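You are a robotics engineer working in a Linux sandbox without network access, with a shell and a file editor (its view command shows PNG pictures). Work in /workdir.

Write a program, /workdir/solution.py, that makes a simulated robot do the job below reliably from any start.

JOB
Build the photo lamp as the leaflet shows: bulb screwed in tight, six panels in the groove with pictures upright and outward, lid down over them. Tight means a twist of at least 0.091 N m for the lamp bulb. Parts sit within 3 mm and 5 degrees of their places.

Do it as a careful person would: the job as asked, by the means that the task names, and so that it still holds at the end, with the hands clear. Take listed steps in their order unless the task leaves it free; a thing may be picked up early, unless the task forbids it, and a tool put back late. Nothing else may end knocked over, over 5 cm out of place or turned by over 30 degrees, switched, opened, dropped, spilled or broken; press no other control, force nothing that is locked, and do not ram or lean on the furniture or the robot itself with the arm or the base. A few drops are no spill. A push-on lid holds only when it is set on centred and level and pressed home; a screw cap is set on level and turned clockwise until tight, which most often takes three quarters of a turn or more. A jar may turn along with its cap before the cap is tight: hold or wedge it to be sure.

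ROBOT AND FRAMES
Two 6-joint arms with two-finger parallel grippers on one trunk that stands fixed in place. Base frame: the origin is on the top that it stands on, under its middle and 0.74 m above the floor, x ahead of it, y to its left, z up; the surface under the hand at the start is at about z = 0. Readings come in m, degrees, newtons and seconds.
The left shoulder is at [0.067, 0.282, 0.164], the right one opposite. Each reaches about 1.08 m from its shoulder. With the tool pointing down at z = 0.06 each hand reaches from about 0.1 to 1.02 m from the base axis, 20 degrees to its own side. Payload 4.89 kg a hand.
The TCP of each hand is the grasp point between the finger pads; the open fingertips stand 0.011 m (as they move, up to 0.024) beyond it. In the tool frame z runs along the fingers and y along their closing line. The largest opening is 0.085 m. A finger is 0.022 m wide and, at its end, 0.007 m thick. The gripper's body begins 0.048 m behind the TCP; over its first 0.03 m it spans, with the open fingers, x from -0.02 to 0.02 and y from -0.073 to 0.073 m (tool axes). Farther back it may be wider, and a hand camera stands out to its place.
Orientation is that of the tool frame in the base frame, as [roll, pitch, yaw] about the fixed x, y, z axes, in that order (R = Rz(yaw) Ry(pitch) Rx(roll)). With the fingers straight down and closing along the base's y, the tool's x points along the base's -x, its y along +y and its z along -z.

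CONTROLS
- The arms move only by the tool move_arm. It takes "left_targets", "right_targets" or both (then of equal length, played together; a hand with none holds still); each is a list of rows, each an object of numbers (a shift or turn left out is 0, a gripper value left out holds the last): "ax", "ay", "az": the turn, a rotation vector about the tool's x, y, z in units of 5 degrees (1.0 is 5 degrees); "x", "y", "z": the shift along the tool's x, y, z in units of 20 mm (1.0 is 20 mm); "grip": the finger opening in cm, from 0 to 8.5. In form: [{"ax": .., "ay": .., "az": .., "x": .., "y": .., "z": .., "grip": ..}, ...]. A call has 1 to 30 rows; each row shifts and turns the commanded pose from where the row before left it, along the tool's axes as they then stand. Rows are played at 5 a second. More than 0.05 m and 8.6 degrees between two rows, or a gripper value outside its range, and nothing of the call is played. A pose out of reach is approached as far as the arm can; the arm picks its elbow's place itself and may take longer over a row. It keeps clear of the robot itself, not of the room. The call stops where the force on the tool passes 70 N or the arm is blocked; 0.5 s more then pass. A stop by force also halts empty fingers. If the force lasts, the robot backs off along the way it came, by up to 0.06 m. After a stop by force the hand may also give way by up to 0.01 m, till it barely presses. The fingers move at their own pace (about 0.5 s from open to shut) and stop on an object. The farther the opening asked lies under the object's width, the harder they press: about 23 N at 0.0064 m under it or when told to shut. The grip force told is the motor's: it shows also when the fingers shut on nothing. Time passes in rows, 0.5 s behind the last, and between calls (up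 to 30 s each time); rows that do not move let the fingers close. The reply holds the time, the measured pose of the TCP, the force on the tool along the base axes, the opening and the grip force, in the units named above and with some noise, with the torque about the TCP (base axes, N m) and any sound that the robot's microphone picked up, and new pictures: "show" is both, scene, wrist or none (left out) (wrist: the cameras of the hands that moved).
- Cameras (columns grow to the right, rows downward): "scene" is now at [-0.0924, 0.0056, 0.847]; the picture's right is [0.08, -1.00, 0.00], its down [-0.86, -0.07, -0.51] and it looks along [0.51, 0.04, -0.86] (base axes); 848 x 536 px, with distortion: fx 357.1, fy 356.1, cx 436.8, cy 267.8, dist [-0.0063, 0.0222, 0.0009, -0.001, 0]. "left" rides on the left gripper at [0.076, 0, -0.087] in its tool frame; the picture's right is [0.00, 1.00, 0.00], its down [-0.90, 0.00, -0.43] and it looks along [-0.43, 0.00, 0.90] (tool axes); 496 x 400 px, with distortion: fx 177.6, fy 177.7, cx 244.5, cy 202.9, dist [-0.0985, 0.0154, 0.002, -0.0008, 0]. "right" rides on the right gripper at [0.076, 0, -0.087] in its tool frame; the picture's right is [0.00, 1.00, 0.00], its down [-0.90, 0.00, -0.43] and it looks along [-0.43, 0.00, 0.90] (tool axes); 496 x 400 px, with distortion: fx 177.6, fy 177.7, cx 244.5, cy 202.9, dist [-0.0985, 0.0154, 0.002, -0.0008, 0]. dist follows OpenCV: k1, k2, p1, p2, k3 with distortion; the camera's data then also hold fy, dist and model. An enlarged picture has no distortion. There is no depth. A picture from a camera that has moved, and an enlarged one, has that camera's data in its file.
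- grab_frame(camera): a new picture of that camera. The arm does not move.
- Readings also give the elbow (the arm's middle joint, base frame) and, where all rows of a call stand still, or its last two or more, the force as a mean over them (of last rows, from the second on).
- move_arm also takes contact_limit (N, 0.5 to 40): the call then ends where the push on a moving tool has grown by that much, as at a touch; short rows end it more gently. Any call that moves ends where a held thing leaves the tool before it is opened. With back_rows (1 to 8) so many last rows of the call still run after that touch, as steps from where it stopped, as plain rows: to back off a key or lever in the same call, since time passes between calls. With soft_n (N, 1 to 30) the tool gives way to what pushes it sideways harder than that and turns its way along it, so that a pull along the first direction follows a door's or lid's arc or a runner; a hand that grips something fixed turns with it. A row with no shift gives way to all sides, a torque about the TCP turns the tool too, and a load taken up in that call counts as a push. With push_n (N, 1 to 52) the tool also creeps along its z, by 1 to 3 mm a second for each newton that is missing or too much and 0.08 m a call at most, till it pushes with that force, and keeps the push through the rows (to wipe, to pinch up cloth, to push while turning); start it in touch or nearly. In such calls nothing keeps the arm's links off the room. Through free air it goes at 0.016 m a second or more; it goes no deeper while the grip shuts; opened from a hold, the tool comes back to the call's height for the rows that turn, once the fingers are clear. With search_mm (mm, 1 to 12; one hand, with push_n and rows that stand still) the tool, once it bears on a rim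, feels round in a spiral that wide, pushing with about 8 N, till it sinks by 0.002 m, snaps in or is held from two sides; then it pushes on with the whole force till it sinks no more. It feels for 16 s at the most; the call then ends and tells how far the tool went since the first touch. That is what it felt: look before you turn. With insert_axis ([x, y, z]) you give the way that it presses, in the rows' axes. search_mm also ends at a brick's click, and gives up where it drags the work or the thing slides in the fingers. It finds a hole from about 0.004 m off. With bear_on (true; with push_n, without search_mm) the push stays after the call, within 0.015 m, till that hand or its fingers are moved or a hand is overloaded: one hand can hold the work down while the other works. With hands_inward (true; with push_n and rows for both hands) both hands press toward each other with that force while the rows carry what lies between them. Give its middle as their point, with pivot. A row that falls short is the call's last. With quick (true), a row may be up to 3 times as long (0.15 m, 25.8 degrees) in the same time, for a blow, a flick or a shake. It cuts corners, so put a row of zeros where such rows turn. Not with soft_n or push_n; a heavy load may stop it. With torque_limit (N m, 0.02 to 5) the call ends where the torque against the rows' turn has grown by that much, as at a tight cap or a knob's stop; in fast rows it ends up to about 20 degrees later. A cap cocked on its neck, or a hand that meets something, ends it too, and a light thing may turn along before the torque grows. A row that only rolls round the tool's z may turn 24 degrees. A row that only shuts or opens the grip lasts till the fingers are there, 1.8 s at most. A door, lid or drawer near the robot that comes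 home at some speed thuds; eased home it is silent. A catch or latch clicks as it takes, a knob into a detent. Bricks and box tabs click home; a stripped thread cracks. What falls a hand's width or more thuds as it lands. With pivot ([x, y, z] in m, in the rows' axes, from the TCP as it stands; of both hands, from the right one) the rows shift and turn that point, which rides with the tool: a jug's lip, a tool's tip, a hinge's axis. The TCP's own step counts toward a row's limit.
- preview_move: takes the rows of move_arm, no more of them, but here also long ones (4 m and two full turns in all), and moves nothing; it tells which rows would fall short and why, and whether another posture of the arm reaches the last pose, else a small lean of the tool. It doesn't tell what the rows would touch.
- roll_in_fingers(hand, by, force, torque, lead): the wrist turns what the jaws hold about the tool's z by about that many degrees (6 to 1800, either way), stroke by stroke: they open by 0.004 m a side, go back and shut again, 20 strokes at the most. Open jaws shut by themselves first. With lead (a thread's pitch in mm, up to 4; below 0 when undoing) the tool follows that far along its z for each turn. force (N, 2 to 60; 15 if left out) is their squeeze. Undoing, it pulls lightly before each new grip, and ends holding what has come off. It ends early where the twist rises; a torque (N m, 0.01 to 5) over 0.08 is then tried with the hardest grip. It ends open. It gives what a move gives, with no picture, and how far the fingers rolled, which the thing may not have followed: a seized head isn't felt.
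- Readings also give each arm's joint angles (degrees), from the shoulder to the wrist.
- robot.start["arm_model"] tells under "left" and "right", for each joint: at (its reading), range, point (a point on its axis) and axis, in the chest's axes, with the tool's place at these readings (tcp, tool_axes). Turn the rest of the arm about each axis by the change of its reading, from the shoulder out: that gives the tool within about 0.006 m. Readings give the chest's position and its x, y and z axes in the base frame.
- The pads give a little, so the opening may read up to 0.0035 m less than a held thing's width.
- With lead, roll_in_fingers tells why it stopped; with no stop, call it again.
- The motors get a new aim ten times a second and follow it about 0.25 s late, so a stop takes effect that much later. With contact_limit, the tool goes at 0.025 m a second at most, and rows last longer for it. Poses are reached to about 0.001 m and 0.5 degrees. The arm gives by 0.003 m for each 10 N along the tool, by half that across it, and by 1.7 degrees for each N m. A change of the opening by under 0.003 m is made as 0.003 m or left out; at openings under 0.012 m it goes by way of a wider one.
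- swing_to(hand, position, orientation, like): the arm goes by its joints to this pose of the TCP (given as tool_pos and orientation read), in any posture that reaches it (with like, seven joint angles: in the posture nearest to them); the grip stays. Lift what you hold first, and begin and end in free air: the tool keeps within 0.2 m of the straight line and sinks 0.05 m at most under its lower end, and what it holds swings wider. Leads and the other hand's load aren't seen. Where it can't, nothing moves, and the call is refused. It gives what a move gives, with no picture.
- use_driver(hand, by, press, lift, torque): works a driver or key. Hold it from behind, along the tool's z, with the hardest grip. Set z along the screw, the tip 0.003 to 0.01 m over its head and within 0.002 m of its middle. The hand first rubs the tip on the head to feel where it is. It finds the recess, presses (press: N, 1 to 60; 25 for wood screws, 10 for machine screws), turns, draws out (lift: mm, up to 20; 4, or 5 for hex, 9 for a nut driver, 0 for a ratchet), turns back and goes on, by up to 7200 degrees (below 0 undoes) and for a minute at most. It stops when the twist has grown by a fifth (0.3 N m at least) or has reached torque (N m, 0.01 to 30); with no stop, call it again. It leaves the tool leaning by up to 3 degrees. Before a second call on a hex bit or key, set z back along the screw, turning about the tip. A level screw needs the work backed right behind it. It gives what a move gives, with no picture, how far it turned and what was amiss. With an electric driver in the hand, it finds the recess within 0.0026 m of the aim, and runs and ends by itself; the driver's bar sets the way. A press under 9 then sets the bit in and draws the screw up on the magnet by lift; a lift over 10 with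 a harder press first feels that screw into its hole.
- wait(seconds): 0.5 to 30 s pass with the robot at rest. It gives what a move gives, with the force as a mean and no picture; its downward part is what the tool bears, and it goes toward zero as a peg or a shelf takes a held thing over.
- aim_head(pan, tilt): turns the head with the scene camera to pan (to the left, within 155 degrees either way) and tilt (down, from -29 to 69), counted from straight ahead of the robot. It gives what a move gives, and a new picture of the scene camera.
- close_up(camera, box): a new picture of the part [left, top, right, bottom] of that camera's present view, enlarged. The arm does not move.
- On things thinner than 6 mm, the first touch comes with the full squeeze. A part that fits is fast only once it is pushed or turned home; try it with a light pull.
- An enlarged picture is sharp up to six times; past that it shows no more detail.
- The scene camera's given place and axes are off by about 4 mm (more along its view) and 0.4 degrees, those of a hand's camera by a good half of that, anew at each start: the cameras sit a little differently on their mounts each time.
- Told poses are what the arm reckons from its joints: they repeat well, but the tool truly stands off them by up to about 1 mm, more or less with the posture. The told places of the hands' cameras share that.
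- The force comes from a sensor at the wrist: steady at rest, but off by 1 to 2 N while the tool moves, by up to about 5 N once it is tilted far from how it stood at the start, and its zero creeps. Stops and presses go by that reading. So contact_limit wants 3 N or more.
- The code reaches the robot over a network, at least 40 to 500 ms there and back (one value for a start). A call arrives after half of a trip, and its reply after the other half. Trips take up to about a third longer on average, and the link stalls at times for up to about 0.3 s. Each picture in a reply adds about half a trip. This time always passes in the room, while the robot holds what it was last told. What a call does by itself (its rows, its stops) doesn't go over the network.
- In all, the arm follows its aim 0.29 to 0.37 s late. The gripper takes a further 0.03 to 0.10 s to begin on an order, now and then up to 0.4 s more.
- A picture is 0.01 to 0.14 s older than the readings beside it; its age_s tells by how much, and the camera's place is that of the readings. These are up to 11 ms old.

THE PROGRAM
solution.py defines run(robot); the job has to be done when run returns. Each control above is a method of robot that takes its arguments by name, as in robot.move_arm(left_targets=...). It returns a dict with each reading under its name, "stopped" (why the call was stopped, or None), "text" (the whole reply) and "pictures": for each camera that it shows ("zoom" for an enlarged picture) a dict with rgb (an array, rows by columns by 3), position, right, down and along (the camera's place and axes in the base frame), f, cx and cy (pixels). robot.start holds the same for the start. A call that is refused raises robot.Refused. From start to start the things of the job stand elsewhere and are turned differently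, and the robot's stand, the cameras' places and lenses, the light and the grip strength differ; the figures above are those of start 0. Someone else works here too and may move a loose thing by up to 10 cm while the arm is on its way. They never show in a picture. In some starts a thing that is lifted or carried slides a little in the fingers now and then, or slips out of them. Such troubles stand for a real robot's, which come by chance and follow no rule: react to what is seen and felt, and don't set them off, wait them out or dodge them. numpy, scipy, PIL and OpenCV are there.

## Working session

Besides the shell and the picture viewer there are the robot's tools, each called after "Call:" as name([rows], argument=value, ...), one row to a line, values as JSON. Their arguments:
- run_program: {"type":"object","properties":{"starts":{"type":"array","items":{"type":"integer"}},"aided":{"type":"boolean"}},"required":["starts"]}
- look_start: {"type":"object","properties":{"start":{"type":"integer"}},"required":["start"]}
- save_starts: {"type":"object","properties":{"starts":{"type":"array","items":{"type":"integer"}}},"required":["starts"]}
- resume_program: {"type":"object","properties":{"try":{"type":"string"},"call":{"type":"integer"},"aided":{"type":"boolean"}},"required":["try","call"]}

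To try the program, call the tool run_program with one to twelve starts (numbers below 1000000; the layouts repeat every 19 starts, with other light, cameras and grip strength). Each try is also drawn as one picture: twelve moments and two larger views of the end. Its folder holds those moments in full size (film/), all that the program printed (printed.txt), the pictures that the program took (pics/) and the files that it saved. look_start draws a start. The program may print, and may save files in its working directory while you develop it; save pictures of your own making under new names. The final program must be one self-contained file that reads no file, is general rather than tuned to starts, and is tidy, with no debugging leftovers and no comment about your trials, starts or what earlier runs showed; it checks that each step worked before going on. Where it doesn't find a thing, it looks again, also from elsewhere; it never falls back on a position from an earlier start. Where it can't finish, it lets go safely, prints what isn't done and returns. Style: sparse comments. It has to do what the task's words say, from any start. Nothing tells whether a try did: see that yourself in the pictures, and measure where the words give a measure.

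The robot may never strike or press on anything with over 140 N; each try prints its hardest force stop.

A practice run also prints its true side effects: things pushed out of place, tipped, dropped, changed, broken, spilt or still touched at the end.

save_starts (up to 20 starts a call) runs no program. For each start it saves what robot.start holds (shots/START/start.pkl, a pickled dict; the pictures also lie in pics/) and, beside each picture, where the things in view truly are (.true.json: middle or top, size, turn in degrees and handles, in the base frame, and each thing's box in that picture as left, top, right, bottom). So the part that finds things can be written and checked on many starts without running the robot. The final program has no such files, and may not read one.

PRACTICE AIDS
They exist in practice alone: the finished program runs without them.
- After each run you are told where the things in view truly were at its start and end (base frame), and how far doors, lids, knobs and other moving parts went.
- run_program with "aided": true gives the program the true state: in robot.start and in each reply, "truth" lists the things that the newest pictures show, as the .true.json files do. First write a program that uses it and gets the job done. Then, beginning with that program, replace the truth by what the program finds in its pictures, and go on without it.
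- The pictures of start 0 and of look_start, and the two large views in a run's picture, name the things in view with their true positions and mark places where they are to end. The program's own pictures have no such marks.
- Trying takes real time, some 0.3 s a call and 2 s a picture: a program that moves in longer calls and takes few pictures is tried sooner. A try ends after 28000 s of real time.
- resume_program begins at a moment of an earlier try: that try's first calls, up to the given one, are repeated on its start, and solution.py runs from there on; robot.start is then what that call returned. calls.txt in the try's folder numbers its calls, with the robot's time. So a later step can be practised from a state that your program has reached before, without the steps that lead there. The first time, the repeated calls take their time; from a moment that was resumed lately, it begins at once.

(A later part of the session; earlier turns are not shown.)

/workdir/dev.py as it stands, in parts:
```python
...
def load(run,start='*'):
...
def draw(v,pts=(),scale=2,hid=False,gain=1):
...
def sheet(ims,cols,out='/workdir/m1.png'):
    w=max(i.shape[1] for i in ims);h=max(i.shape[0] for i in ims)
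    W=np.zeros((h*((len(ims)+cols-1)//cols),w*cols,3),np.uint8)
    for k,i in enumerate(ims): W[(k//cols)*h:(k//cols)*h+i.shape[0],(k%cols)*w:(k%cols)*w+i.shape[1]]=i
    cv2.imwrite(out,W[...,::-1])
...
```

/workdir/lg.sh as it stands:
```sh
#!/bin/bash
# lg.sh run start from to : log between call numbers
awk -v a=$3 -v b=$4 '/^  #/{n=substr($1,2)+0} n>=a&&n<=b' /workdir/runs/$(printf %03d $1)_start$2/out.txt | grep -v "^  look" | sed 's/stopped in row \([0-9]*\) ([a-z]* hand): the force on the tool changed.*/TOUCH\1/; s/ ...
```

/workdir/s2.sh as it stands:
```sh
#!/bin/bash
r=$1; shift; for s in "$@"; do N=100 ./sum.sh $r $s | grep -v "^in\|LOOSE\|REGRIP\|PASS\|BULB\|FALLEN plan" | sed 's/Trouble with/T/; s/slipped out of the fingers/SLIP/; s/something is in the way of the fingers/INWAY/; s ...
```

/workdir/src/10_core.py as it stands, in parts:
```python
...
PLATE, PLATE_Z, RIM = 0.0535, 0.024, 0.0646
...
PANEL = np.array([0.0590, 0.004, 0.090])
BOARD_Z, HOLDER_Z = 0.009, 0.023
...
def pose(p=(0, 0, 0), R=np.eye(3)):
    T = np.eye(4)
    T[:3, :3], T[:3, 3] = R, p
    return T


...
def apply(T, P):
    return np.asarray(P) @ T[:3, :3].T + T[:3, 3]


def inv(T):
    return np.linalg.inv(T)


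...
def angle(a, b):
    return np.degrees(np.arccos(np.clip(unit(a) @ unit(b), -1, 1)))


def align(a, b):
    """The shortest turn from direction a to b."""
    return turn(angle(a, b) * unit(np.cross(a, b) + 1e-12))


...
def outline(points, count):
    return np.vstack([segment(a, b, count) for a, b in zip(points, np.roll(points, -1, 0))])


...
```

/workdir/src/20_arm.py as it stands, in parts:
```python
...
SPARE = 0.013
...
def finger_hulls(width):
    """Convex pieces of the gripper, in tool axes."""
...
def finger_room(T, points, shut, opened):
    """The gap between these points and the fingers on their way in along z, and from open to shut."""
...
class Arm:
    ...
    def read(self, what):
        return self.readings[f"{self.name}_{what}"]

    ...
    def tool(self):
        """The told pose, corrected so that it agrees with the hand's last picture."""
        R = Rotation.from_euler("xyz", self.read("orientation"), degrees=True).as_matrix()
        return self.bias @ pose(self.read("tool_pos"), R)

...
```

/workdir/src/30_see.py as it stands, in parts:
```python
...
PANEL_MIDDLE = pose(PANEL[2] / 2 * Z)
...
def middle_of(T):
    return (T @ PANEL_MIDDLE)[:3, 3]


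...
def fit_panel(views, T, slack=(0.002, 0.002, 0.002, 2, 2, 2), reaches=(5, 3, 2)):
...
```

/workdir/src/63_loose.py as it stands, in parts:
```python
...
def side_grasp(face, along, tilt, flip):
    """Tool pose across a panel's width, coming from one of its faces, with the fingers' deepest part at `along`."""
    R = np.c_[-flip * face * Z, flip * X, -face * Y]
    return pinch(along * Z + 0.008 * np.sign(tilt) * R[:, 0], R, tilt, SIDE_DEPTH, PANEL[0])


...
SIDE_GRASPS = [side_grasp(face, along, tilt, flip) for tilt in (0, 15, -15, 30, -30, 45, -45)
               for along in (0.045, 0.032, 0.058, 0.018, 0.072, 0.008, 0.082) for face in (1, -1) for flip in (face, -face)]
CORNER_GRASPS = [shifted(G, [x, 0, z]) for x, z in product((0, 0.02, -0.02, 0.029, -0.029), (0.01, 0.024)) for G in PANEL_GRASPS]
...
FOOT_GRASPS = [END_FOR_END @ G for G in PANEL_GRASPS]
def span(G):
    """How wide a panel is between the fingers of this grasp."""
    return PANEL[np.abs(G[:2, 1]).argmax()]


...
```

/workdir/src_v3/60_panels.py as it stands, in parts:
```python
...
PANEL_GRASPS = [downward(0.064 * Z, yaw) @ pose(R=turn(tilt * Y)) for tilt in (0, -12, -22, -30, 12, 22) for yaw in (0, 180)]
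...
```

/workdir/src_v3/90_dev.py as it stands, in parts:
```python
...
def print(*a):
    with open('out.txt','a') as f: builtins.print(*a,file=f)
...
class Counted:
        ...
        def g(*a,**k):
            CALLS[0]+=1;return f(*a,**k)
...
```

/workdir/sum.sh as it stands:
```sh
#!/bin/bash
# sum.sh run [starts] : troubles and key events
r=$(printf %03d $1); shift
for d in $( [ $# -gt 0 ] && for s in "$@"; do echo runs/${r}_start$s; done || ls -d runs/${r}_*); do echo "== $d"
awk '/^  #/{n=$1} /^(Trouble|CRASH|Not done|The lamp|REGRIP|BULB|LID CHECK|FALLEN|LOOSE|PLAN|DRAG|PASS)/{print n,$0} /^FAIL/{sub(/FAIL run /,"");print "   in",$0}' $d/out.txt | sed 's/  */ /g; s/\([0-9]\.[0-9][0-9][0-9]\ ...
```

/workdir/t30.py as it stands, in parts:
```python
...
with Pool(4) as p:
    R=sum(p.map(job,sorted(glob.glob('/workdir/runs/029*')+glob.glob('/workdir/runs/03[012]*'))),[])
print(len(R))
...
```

```bash
cd /workdir; ./s2.sh 35 62 | head -40;  ./s2.sh 35 69 | head -50
```

```text
== runs/035_start62
#223 FALLEN ('panel', 3) [ 0.299 -0.041 0.195]
#227 T panel 4 of 6: the panel SLIP
#692 T panel 6 of 6: can't find the missing panel
#882 T panel 6 of 6: can't find the missing panel
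#1064 T panel 6 of 6: can't find the missing panel
#1266 T panel 6 of 6: can't find the missing panel
#1420 T panel 6 of 6: can't find the missing panel
#1620 T panel 6 of 6: can't find the missing panel
#1804 T panel 6 of 6: can't find the missing panel
#1989 T panel 6 of 6: can't find the missing panel
#2154 T panel 6 of 6: can't find the missing panel
== runs/035_start69
#135 FALLEN ('panel', 0) [0.287 0.204 0.195]
#139 T panel 1 of 6: the panel SLIP
#341 PLAN left 0.004 True 0.001
#394 PLAN right 0.059 True 0.001
#419 T panel 6 of 6: INWAY at the panel
#427 T panel 6 of 6: stopped in row 1 (right hand): the held thing left the tool; the commanded pose
#451 DRAG left [-0.042 0.015 0. ] 0 0
#474 PLAN right 0.059 True 0.001
#486 T panel 6 of 6: the fingers missed the panel
#508 DRAG left [-0.042 -0.015 0. ] 0 0
#532 PLAN right 0.059 True 0.001
#544 T panel 6 of 6: the fingers missed the panel
#567 DRAG left [0.034 0.028 0. ] 0 0
#590 DRAG left [-0.022 -0.039 0. ] 0 0
#613 PLAN right 0.059 True 0.001
#625 T panel 6 of 6: the fingers missed the panel
#648 DRAG left [0.042 0.015 0. ] 0 0
#671 DRAG left [-0.007 -0.044 0. ] 0 0
#695 DRAG left [-0.042 0.015 0. ] 0 0
#718 PLAN right 0.059 True 0.001
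#730 T panel 6 of 6: the fingers missed the panel
#752 DRAG left [-0.042 0.015 0. ] 0 0
#776 PLAN right 0.059 True 0.001
#788 T panel 6 of 6: the fingers missed the panel
#810 DRAG left [-0.042 0.015 0. ] 0 0
#834 PLAN right 0.059 True 0.001
#846 T panel 6 of 6: the fingers missed the panel
#868 DRAG left [-0.045 0. 0. ] 0 0
#892 PLAN right 0.059 True 0.001
#904 T panel 6 of 6: the fingers missed the panel
#927 PLAN left 0.059 True 0.001
#938 T panel 6 of 6: the fingers missed the panel
#961 PLAN right 0.059 True 0.001
#973 T panel 6 of 6: the fingers missed the panel
#995 DRAG left [-0.034 -0.028 0. ] 0 0
#1019 PLAN right 0.059 True 0.001
#1031 T panel 6 of 6: the fingers missed the panel
#1036 Not done: panel 6 of 6, and all that follows it in the leaflet.
```

```bash
cd /workdir; ./lg.sh 35 69 388 545 170 | grep -v "reading\|CHECKP\|^base\|^search" | awk '/LOOSE|PLAN|loose|grip|Trouble|TOUCH|STOP|DRAG|wiped|held|PASS/' | head -60
```

```text
LOOSE 0.9622 [0.2681 0.1528 0.0217] [-0.3556 0.032 0.9341] [-0.0745 -0.9972 0.0058] 0.7864 151
PLAN right 0.059 [0.002 -0.0002 0.087] [-0.0197 -0.2637 -0.9644] True 0.0015
loose grasp [-1.1463 -0.1482 2.3823] [0.1,-0.3,1.0]
 #402 grip r [0.267,0.1113,0.0221] err [0.9 2.6 1.6] [0.2 -0.3 -0.4] F [0.1,1.0,6.2] T 0.03 w 0.0564 42.3 
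 #403 grip r [0.267,0.1113,0.0221] err [0.9 2.6 1.6] [0.2 -0.3 -0.4] F [-0.2,1.3,6.1] T 0.02 w 0.0564 43.1 
held panel [-0.9902 -0.8451 -1.4868] [0.3081 0.786 5.2319] 0.8045 70
PASS left [0. 0. 0.064] [0. 0. -1.]
held panel [0.8755 2.3728 1.288] [0.1197 -0.0063 -3.465] 0.7951 66
 #419 go l [0.3007,-0.0639,0.1669] err [0. 0. 0.] [0. 0. 0.] F [2.2,1.6,-1.3] T -0.16 w 0.0173 0.0 TOUCH9
Trouble with panel 6 of 6: something is in the way of the fingers at the panel
 #424 grip l [0.3002,-0.0634,0.1677] err [-0.5 0.5 0.8] [-0.1 -0. 0.1] F [1.3,3.7,-0.7] T -0.06 w 0.0305 0.0 
 #427 go l [0.296,-0.0168,0.2033] err [0. 0. 0.] [0. 0. 0.] F [-9.4,3.0,0.3] T -0.29 w 0.0305 0.0 STOP1 the held thing left the tool; the commanded pose is now the measur
Trouble with panel 6 of 6: STOP1 the held thing left the tool; the commanded pose is now the measured one
FAIL run fit_a_panel show_held_panel meet go park travel play
 #431 grip l [0.2922,-0.015,0.2005] err [-3.8 1.8 -2.8] [0.2 0.3 0.] F [-4.7,6.2,-5.9] T -0.17 w 0.0429 0.0 
 #433 grip r [0.3002,-0.0495,0.2379] err [-0.3 0.9 -1.8] [0.1 -0.2 0.1] F [-2.7,1.3,0.5] T -0.24 w 0.0127 0.1 
LOOSE 0.8870 [0.4186 -0.1621 0.0023] [-0.0011 0.0556 0.9985] [0.0086 -0.9984 0.0556] 0.7291 140
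DRAG left [-0.0423 0.0154 0.] 0 0
 #456 go l [0.4183,-0.1624,0.0278] err [0. 0. 0.] [0. 0. 0.] F [-0.7,0.1,0.1] T 0.02 w 0.0 35.6 TOUCH10
 #457 wiped l [0.3776,-0.1478,0.0278] err [0. 0. 0.] [0. 0. 0.] F [2.7,-0.6,4.9] T 0.04 w 0.0 34.1 
LOOSE 0.8859 [0.3789 -0.1478 0.0017] [0.0029 0.0047 1.] [-0.0674 0.9977 -0.0045] 0.6041 116
PLAN right 0.059 [0. 0.01 0.045] [-0.0029 -0.0047 -1.] True 0.0015
 #481 go r [0.3802,-0.1482,0.0242] err [0. 0. 0.] [0. 0. 0.] F [0.3,0.0,1.9] T 0.02 w 0.0724 0.2 TOUCH5
 #483 grip r [0.3801,-0.1483,0.0271] err [-0.1 -0.1 -0.1] [-0.1 -0.1 -0.5] F [-0.2,-0.1,0.6] T 0.01 w 0.0632 0.1 
 #484 go r [0.3803,-0.148,0.0267] err [0. 0. 0.] [0. 0. 0.] F [-0.6,0.6,1.4] T 0.01 w 0.0637 0.1 TOUCH3
loose grasp [0.0563 -0.8861 -14.5372] [-0.6,0.6,1.4]
 #485 grip r [0.3806,-0.1476,0.0298] err [0.3 0.4 3.1] [-0. 0.3 -0.] F [-0.7,-0.3,9.0] T 0.02 w 0.0481 1.6 
 #486 grip r [0.3807,-0.1476,0.0299] err [0.4 0.4 3.2] [-0. 0.4 -0.] F [-0.4,0.0,0.7] T 0.03 w 0.0737 0.1 
Trouble with panel 6 of 6: the fingers missed the panel
FAIL run fit_a_panel fetch_loose take pick_loose close_on
LOOSE 0.9174 [0.3922 -0.1483 0.0027] [-0.0466 0.0025 0.9989] [-0.0022 -1. 0.0024] 0.7968 153
DRAG left [-0.0423 -0.0154 0.] 0 0
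 #513 go l [0.3927,-0.1491,0.0278] err [0. 0. 0.] [0. 0. 0.] F [-0.4,0.5,-0.2] T 0.03 w 0.0 33.7 TOUCH10
 #514 wiped l [0.3522,-0.1639,0.0278] err [0. 0. 0.] [0. 0. 0.] F [3.8,0.6,6.4] T 0.04 w 0.0 33.8 
LOOSE 0.8874 [0.3559 -0.1609 0.0033] [0.0928 0.0229 0.9954] [0.1485 -0.9889 0.0089] 0.6770 130
PLAN right 0.059 [-0.0008 0.0071 0.045] [0.0013 -0.0088 -1.] True 0.0015
 #539 go r [0.3574,-0.1605,0.0238] err [0. 0. 0.] [0. 0. 0.] F [-0.5,-0.3,2.0] T 0.02 w 0.0737 0.3 TOUCH5
 #541 grip r [0.3572,-0.1603,0.0272] err [-0.2 0.2 0.4] [-0. -0.6 0.] F [0.5,0.1,1.3] T 0.0 w 0.0637 0.1 
 #542 go r [0.3574,-0.1604,0.0267] err [0. 0. 0.] [0. 0. 0.] F [0.7,0.3,2.0] T -0.02 w 0.0637 0.3 TOUCH4
loose grasp [-0.3369 -1.1156 -14.8078] [0.7,0.3,2.0]
 #543 grip r [0.3564,-0.1606,0.0296] err [-1. -0.2 2.9] [0.1 0.4 -0.] F [-1.7,-1.1,10.5] T 0.05 w 0.0481 2.5 
 #544 grip r [0.3562,-0.1606,0.0295] err [-1.2 -0.2 2.8] [0.1 0.6 -0.] F [-0.8,0.0,0.5] T 0.01 w 0.0737 0.1 
Trouble with panel 6 of 6: the fingers missed the panel
FAIL run fit_a_panel fetch_loose take pick_loose close_on
```

```bash
cd /workdir; grep -n "look\|search\|LOOSE\|Trouble\|FALLEN\|CHECKP" runs/035_start62/out.txt | awk '/FALLEN \(/{f=1} f' | head -24 | cut -c1-150; grep -n "look\|PLAN\|Trouble\|held panel \[" runs/035_start69/out.txt | grep -B5 -A8 "PLAN right" | head -20 | cut -c1-150
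```

```text
246:FALLEN ('panel', 3) [ 0.2999 -0.0416  0.1953]
248:Trouble with panel 4 of 6: the panel slipped out of the fingers
250:  look 37 left
251:  look 38 right
253:CHECKPOINT 232 panel 4 of 6
255:  look 39 left
257:  look 40 left
259:  look 41 left
260:search [ 0.2999 -0.0416  0.    ] 3 0.22735156575622315 [ 0.2898 -0.0044  0.0628]
262:  look 42 left
264:  look 43 left
266:  look 44 left
267:LOOSE 0.2674131858717088 [ 0.2848 -0.0052  0.0688] [ 0.041  -0.9763  0.2127] [-0.9992 -0.0394  0.012 ] 0.5952380952380952 25
268:search [ 0.2999 -0.0416  0.    ] 3 0.0 [0.4364 0.0465 0.0538]
270:  look 45 left
272:  look 46 left
274:  look 47 left
275:search [0.2406 0.1758 0.    ] 3 0.09703969540983474 [ 0.284  -0.0046  0.0528]
277:  look 48 left
279:  look 49 left
281:  look 50 left
282:LOOSE 0.26017414728460697 [ 0.2865 -0.0078  0.0544] [ 0.0476 -0.9989  0.0024] [-0.9989 -0.0476  0.0046] 0.9384615384615385 61
288:  look 51 left
295:  look 52 left
407:  look 75 left
409:  look 76 left
412:  look 77 left
414:  look 78 left
416:  look 79 left
421:PLAN right 0.059 [ 0.002  -0.0002  0.087 ] [-0.0197 -0.2637 -0.9644] True 0.0015
433:  look 80 right
434:  look 81 left
435:held panel [-0.9902 -0.8451 -1.4868] [0.3081 0.786  5.2319] 0.8045977011494253 70
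442:  look 82 right
443:  look 83 left
444:held panel [0.8755 2.3728 1.288 ] [ 0.1197 -0.0063 -3.465 ] 0.7951807228915663 66
447:Trouble with panel 6 of 6: something is in the way of the fingers at the panel
449:  look 84 left
--
491:  look 94 left
493:  look 95 left
496:  look 96 left
498:  look 97 left
500:  look 98 left
```

```bash
cd /workdir; cat > t31.py <<'E'
from dev import *
V=load(35,62)
ims=[draw(V[i],scale=1,hid=i>47) for i in (42,43,48,49)]
V=load(35,69)
for i in (80,81,82,83):
    v=V[i];g=V[i-i%2];ims.append(draw(v,[(outline(apply(g.tool@g.held,[[-.0295,0,0],[.0295,0,0],[.0295,0,.09],[-.0295,0,.09]]),12),(0,255,0))],scale=1))
ims+=[draw(V[i],scale=1) for i in (84,85,96,97)]
sheet(ims,4)
E
python t31.py; ./lg.sh 35 62 250 330 150 | grep -v "^ #\|reading\|^base" | head -30
```

```text
search [0.2406 0.1758 0.] 3 0.0970 [0.284 -0.0046 0.0528]
LOOSE 0.2601 [0.2865 -0.0078 0.0544] [0.0476 -0.9989 0.0024] [-0.9989 -0.0476 0.0046] 0.9384 61
PANEL 5 left 3 [0. 180. 0.]
board [0.2407 0.1755] 0.0344 0.7081 148
sideways [0.0002 -0.0205] 1.0 60
held panel 0.1617
foot [-0.4653 -0.5061 13.2465]
foot after [-0.2503 -0.0967 9.7468]
foot searched [0.6251 0.6223 -0.3511]
CHECKPOINT 289 panel 5 of 6
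search [0.2865 -0.0078 0.] 3 0.2786 [0.2864 -0.0014 0.0764]
LOOSE 0.2589 [0.2874 0.0041 0.0643] [0.1261 -0.6112 0.7814] [-0.9918 -0.0954 0.0854] 0.4883 21
search [0.2865 -0.0078 0.] 3 0.0 [0.4409 -0.1348 0.0504]
search [0.2999 -0.0416 0.] 3 0.2197 [0.2906 -0.0073 0.0596]
LOOSE 0.2527 [0.2888 0.0026 0.0666] [-0.2421 0.6476 -0.7225] [-0.9689 -0.1222 0.2152] 0.3902 16
search [0.2999 -0.0416 0.] 3 0.0 [0.4622 0.0433 0.0464]
```

View /workdir/m1.png

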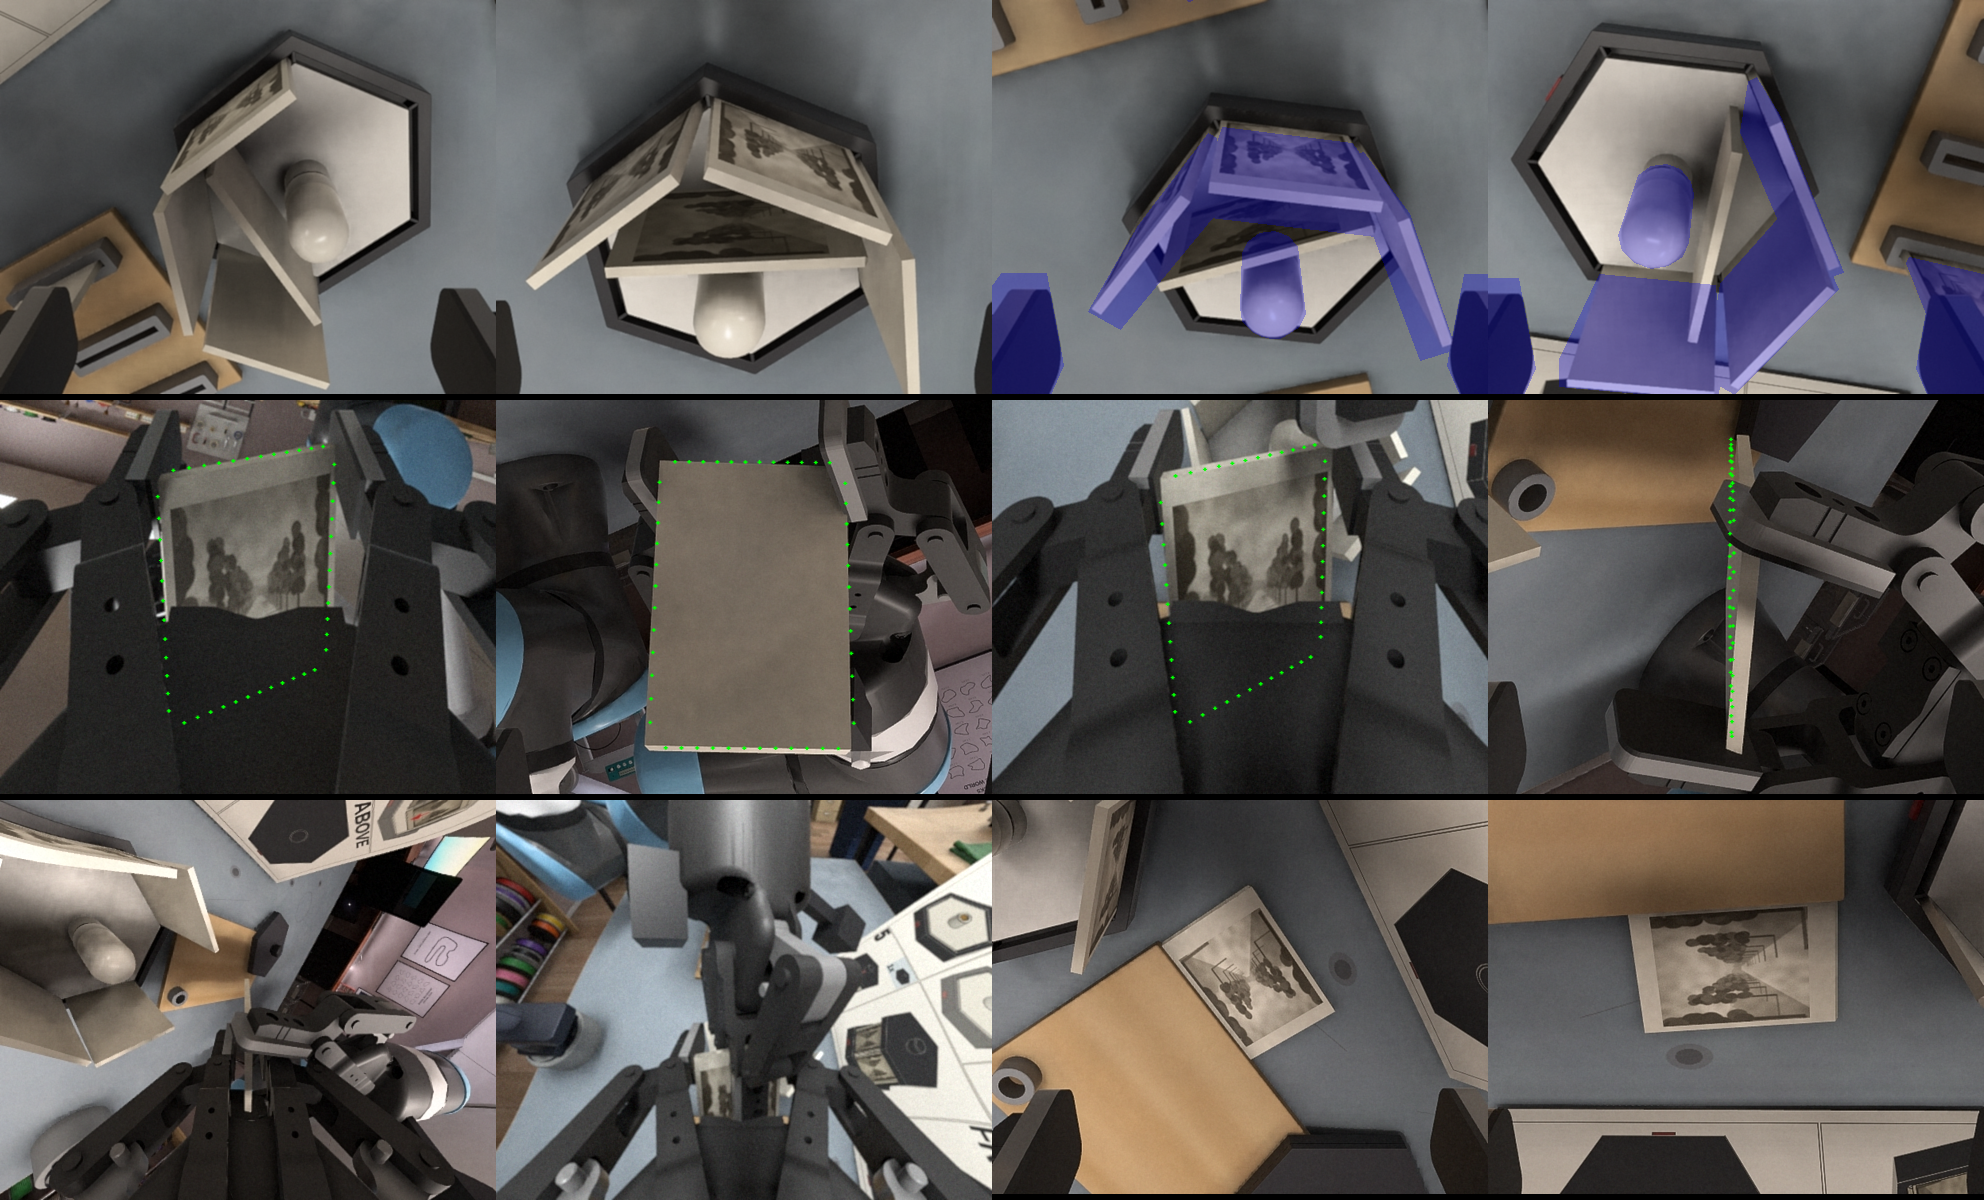

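```bash
cd /workdir; cat > t32.py <<'E'
from dev import *
from itertools import combinations
def hand_points(width):
    return np.vstack([np.linspace(a,b,6) for hull in finger_hulls(width) for a,b in combinations(hull,2)])
def room(held,gw,G):
    return finger_room(held@G,hand_points(gw),span(G),span(G)+SPARE)
for tilt in (0,15,-15,30,-30,45,-45):
    print(tilt,[ '%.3f: %4.0f %4.0f'%(al,1000*room(inv(side_grasp(1,al,tilt,1)),PANEL[0],PANEL_GRASPS[0]),1000*room(inv(side_grasp(1,al,tilt,1)),PANEL[0],FOOT_GRASPS[0])) for al in (.008,.018,.032,.045,.058,.072,.082)])
print([round(1000*room(inv(G),PANEL[1],SIDE_GRASPS[0])) for G in PANEL_GRASPS+CORNER_GRASPS[::6]])
# real cases
import re
for d in sorted(glob.glob('/workdir/runs/029*')+glob.glob('/workdir/runs/03[0125]*')):
    L=open(d+'/out.txt').read().split('\n');V=None
    for i,l in enumerate(L):
        if l.startswith('PASS'):
            V=V or load(int(d.split('/')[-1][:3]),d.split('start')[-1])
            n=int(L[i+1].split()[1]);v=V[n]
            p,z=[np.array(x.split(),float) for x in re.findall(r'\[([^\]]*)\]',l)]
            Gs=[G for G in PANEL_GRASPS+FOOT_GRASPS+SIDE_GRASPS[:4] if np.allclose(G[:3,3],p,atol=2e-4) and np.allclose(G[:3,2],z,atol=2e-3)]
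            th=PANEL[0] if v.width>.03 else PANEL[1]
            bad=[x[:90] for x in L[i:i+9] if 'Trouble' in x or 'TOUCH' in x or 'stopped' in x]
            print(d[-11:],np.round(inv(v.held)[:3,3],3),'%.0f'%(1000*room(v.held,th,Gs[0])),p[2],'BAD' if bad else '')
E
python t32.py
```

```text
0 ['0.008:   14   -0', '0.018:   14    3', '0.032:   14    9', '0.045:   11   11', '0.058:    9   14', '0.072:    3   14', '0.082:   -0   14']
15 ['0.008:   14    2', '0.018:   14    7', '0.032:   14    9', '0.045:   11   13', '0.058:    4   14', '0.072:   -1   18', '0.082:   -4   18']
-15 ['0.008:   18   -4', '0.018:   18   -1', '0.032:   14    4', '0.045:   13   11', '0.058:    9   14', '0.072:    7   14', '0.082:    2   14']
30 ['0.008:   12    7', '0.018:   10    8', '0.032:    8   12', '0.045:    4   13', '0.058:   -4   15', '0.072:   -8   18', '0.082:   -8   18']
-30 ['0.008:   18   -8', '0.018:   18   -8', '0.032:   15   -4', '0.045:   13    4', '0.058:   12    8', '0.072:    8   10', '0.082:    7   12']
45 ['0.008:    6    8', '0.018:    5   10', '0.032:   -4   11', '0.045:   -8   13', '0.058:   -8   18', '0.072:   -8   18', '0.082:   -8   18']
-45 ['0.008:   18   -8', '0.018:   18   -8', '0.032:   18   -8', '0.045:   13   -8', '0.058:   11   -4', '0.072:   10    5', '0.082:    8    6']
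[13, 13, 11, 11, 9, 9, 6, 6, 11, 11, 9, 9, 13, 6, 17, 13, -3, -4, 6, 6, -3, -1, 6, 10, -7, -6, 6, 3, -7, -1, 6, 3]
029_start38 [-0.001  0.018  0.041] 17 0.064 
029_start38 [0.001 0.014 0.019] 17 0.064 
029_start40 [-0.     0.018  0.054] 13 0.064 
029_start40 [0.001 0.018 0.073] 4 0.064 
029_start46 [0.    0.019 0.088] 21 0.026 
029_start46 [-0.    -0.     0.027] 13 0.045 
029_start46 [0.    0.01  0.044] 8 0.064 
029_start48 [0.004 0.009 0.077] 14 0.026 
029_start48 [-0.    -0.     0.026] 12 0.045 
029_start48 [-0.     0.011  0.045] 8 0.064 
029_start48 [-0.     0.006  0.08 ] 18 0.026 
029_start48 [ 0.001 -0.     0.027] 12 0.045 
029_start48 [0.    0.01  0.045] 8 0.064 
030_start44 [-0.     0.021  0.059] 9 0.064 
030_start47 [0.    0.01  0.061] 2 0.064 
030_start47 [-0.003  0.007  0.045] 8 0.064 
030_start49 [0.001 0.018 0.045] 14 0.064 
030_start50 [0.001 0.018 0.073] 5 0.064 
030_start55 [0.    0.009 0.078] 18 0.026 
030_start55 [-0.    -0.     0.026] 13 0.045 
030_start55 [0.    0.011 0.045] 7 0.064 
030_start55 [-0.    -0.01   0.072] 2 0.064 
030_start56 [ 0.001 -0.001  0.029] 11 0.045 
030_start56 [0.001 0.011 0.047] 11 0.064 
031_start44 [-0.    -0.008  0.033] 11 0.064 
031_start52 [ 0.003 -0.007  0.082] -8 0.064 BAD
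031_start52 [0.001 0.019 0.034] 18 0.064 
031_start52 [0.001 0.01  0.045] 10 0.064 
031_start55 [-0.     0.018  0.073] 5 0.064 
031_start57 [0.001 0.011 0.048] 14 0.026 
031_start57 [-0.    -0.     0.026] 13 0.045 
031_start57 [-0.     0.01   0.046] 7 0.064 
031_start58 [0.    0.011 0.045] 11 0.064 
031_start58 [ 0.001 -0.023  0.006] 17 0.064 
031_start59 [-0.     0.016  0.076] 2 0.064 BAD
031_start59 [-0.001  0.021  0.069] 7 0.064 BAD
031_start59 [-0.001  0.019  0.07 ] 6 0.064 BAD
031_start59 [-0.001  0.021  0.068] 7 0.064 BAD
031_start59 [-0.001  0.021  0.068] 7 0.064 BAD
031_start59 [-0.001  0.02   0.069] 7 0.064 BAD
031_start59 [-0.     0.022  0.07 ] 7 0.064 BAD
031_start60 [-0.     0.009  0.058] 1 0.064 
032_start58 [-0.     0.01   0.047] 14 0.026 
032_start58 [-0.    -0.     0.025] 12 0.045 
032_start58 [-0.     0.01   0.044] 8 0.064 
032_start58 [-0.     0.011  0.044] 9 0.064 
032_start59 [0.    0.01  0.058] 7 0.064 
032_start61 [0.001 0.02  0.012] 18 0.064 
032_start64 [-0.    -0.009  0.037] 8 0.064 BAD
032_start64 [0.001 0.012 0.034] 14 0.064 
032_start64 [ 0.    -0.01   0.046] 9 0.064 
032_start65 [ 0.001 -0.016  0.097] 24 0.026 
032_start65 [-0.001 -0.     0.025] 12 0.045 
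032_start65 [0.    0.011 0.045] 7 0.064 
032_start66 [-0.001  0.018  0.054] 13 0.064 
035_start66 [-0.001  0.007  0.045] 10 0.064 
035_start66 [-0.     0.016  0.045] 15 0.064 
035_start67 [-0.029 -0.     0.071] -6 0.045 BAD
035_start67 [-0.028 -0.     0.07 ] -6 0.045 BAD
035_start67 [-0.028 -0.     0.071] -5 0.045 BAD
035_start67 [-0.028 -0.     0.071] -5 0.045 BAD
035_start67 [-0.028 -0.     0.071] -5 0.045 BAD
035_start67 [-0.028 -0.     0.071] -5 0.045 BAD
035_start67 [-0.028 -0.     0.071] -5 0.045 
035_start67 [0.    0.011 0.046] 11 0.064 
035_start67 [-0.001  0.01   0.026] 14 0.064 
035_start68 [0.    0.007 0.033] 14 0.064 
035_start69 [0.    0.002 0.087] -7 0.064 BAD
035_start70 [0.    0.019 0.073] 7 0.064 
035_start71 [-0.001 -0.014  0.018] 16 0.064 
035_start71 [-0.    -0.01   0.013] 5 0.026 
035_start71 [-0.001  0.     0.026] 12 0.045 
035_start71 [0.    0.01  0.045] 8 0.064 
```

```bash
cd /workdir; cat > t33.py <<'E'
from dev import *
import re
from multiprocessing import Pool
def laid_flat(T):
    middle=middle_of(T)
    z=min(np.array([0,BOARD_Z,HOLDER_Z,PLATE_Z])+PANEL[1]/2,key=lambda z:abs(z-middle[2]))
    return pose([*middle[:2],z],align(T[:3,1],np.sign(T[2,1])*Z)@T[:3,:3])@inv(PANEL_MIDDLE)
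def job(d):
    run,start=int(d.split('/')[-1][:3]),d.split('start')[-1]
    L=open(d+'/out.txt').read().split('\n'); last=[];out=[];V=None;n=0;seen=[]
    for l in L:
        m=re.match(r'  look (\d+)',l)
        if m: last.append(int(m[1]))
        if l.startswith('search'): last=[]
        if l.startswith('LOOSE'):
            mid,y,z=[np.array(x.split(),float) for x in re.findall(r'\[([^\]]*)\]',l)]
            if abs(y[2])<.96 or any(np.linalg.norm(mid-s)<.005 for s in seen) or len(seen)>4: continue
            seen.append(mid)
            V=V or load(run,start)
            views=[V[i] for i in last[-3:]];st=views[0].state
            T=pose(mid,Rotation.from_matrix(np.c_[np.cross(y,z),y,z]).as_matrix())@inv(PANEL_MIDDLE)
            F,fit=fit_panel(views,laid_flat(T),(0.002,1e-5,0.002,0.01,2,0.01))
            out.append('%d %s v%d z %.1f tilt %.1f share %s n %s | flat z %.0f share %.2f n %d dxy %.1f'%(run,start,last[-3:][0],mid[2]*1000,angle(y*np.sign(y[2]),Z),l.split()[-2][:4],l.split()[-1],middle_of(F)[2]*1000,fit.share,fit.count,1000*np.linalg.norm((middle_of(F)-mid)[:2])))
    return out
with Pool(4) as p:
    R=sum(p.map(job,sorted(glob.glob('/workdir/runs/029*')+glob.glob('/workdir/runs/03[0125]*'))),[])
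R.sort(key=lambda r:float(r.split(' z ')[1].split()[0]))
print('\n'.join(r for r in R if float(r.split(' z ')[1].split()[0])<35))
E
python t33.py
```

```text
32 66 v32 z 1.2 tilt 0.3 share 0.71 n 120 | flat z 2 share 0.77 n 130 dxy 0.4
31 58 v36 z 1.4 tilt 0.6 share 0.75 n 145 | flat z 2 share 0.81 n 155 dxy 0.0
30 50 v30 z 1.5 tilt 3.4 share 0.73 n 141 | flat z 2 share 0.75 n 144 dxy 0.3
35 70 v34 z 1.5 tilt 3.3 share 0.66 n 128 | flat z 2 share 0.55 n 106 dxy 0.1
35 69 v96 z 1.7 tilt 0.3 share 0.60 n 116 | flat z 2 share 0.73 n 141 dxy 0.2
29 46 v53 z 2.1 tilt 0.6 share 0.84 n 153 | flat z 2 share 0.84 n 152 dxy 0.0
35 70 v92 z 2.1 tilt 1.2 share 0.73 n 142 | flat z 2 share 0.74 n 143 dxy 0.2
30 50 v114 z 2.2 tilt 1.5 share 0.75 n 144 | flat z 2 share 0.74 n 143 dxy 0.3
31 58 v85 z 2.2 tilt 2.4 share 0.83 n 161 | flat z 2 share 0.79 n 151 dxy 0.3
32 61 v65 z 2.2 tilt 0.5 share 0.79 n 137 | flat z 2 share 0.79 n 136 dxy 0.1
35 69 v90 z 2.3 tilt 3.2 share 0.72 n 140 | flat z 2 share 0.59 n 113 dxy 0.2
35 70 v42 z 2.3 tilt 2.1 share 0.69 n 133 | flat z 2 share 0.56 n 108 dxy 0.4
31 52 v56 z 2.4 tilt 1.2 share 0.75 n 145 | flat z 2 share 0.66 n 127 dxy 0.2
32 66 v193 z 2.4 tilt 0.7 share 0.75 n 144 | flat z 2 share 0.83 n 159 dxy 0.1
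35 69 v118 z 2.4 tilt 2.6 share 0.73 n 141 | flat z 2 share 0.75 n 144 dxy 0.4
30 44 v105 z 2.5 tilt 2.1 share 0.81 n 157 | flat z 2 share 0.75 n 144 dxy 0.1
30 44 v121 z 2.5 tilt 1.8 share 0.75 n 145 | flat z 2 share 0.78 n 150 dxy 0.3
29 40 v55 z 2.6 tilt 1.6 share 0.75 n 145 | flat z 2 share 0.75 n 144 dxy 0.3
30 49 v39 z 2.6 tilt 1.1 share 0.75 n 144 | flat z 2 share 0.77 n 147 dxy 0.3
35 70 v84 z 2.6 tilt 2.3 share 0.79 n 153 | flat z 2 share 0.67 n 129 dxy 0.3
31 55 v115 z 2.7 tilt 2.1 share 0.70 n 136 | flat z 2 share 0.70 n 134 dxy 0.4
35 66 v38 z 2.7 tilt 1.8 share 0.78 n 131 | flat z 2 share 0.78 n 131 dxy 0.1
35 66 v102 z 2.7 tilt 1.2 share 0.86 n 166 | flat z 2 share 0.78 n 150 dxy 0.1
35 69 v104 z 2.7 tilt 2.7 share 0.79 n 153 | flat z 2 share 0.69 n 132 dxy 0.3
32 61 v57 z 2.8 tilt 2.2 share 0.69 n 122 | flat z 2 share 0.72 n 127 dxy 0.4
35 66 v96 z 2.8 tilt 2.6 share 0.72 n 139 | flat z 2 share 0.78 n 150 dxy 0.4
30 44 v97 z 2.9 tilt 2.7 share 0.67 n 130 | flat z 2 share 0.77 n 148 dxy 0.4
30 44 v129 z 2.9 tilt 2.2 share 0.75 n 145 | flat z 2 share 0.82 n 158 dxy 0.4
31 55 v86 z 3.0 tilt 2.0 share 0.66 n 113 | flat z 2 share 0.69 n 116 dxy 0.2
35 69 v110 z 3.3 tilt 5.5 share 0.67 n 130 | flat z 2 share 0.67 n 128 dxy 0.7
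31 55 v57 z 3.4 tilt 2.0 share 0.71 n 124 | flat z 2 share 0.57 n 98 dxy 0.5
30 44 v55 z 7.1 tilt 8.4 share 0.76 n 128 | flat z 11 share 0.35 n 59 dxy 0.9
29 38 v90 z 7.3 tilt 6.0 share 0.76 n 131 | flat z 11 share 0.47 n 82 dxy 0.3
29 38 v62 z 7.9 tilt 9.2 share 0.80 n 154 | flat z 11 share 0.57 n 109 dxy 0.4
35 71 v127 z 15.7 tilt 16.0 share 0.74 n 139 | flat z 11 share 0.30 n 57 dxy 0.5
29 40 v34 z 19.8 tilt 14.4 share 0.78 n 135 | flat z 25 share 0.29 n 51 dxy 0.3
31 44 v39 z 25.4 tilt 2.7 share 0.82 n 158 | flat z 25 share 0.76 n 145 dxy 0.4
30 55 v74 z 26.1 tilt 2.6 share 0.78 n 151 | flat z 26 share 0.67 n 128 dxy 0.3
35 67 v94 z 27.0 tilt 2.2 share 0.66 n 110 | flat z 26 share 0.55 n 91 dxy 0.6
```

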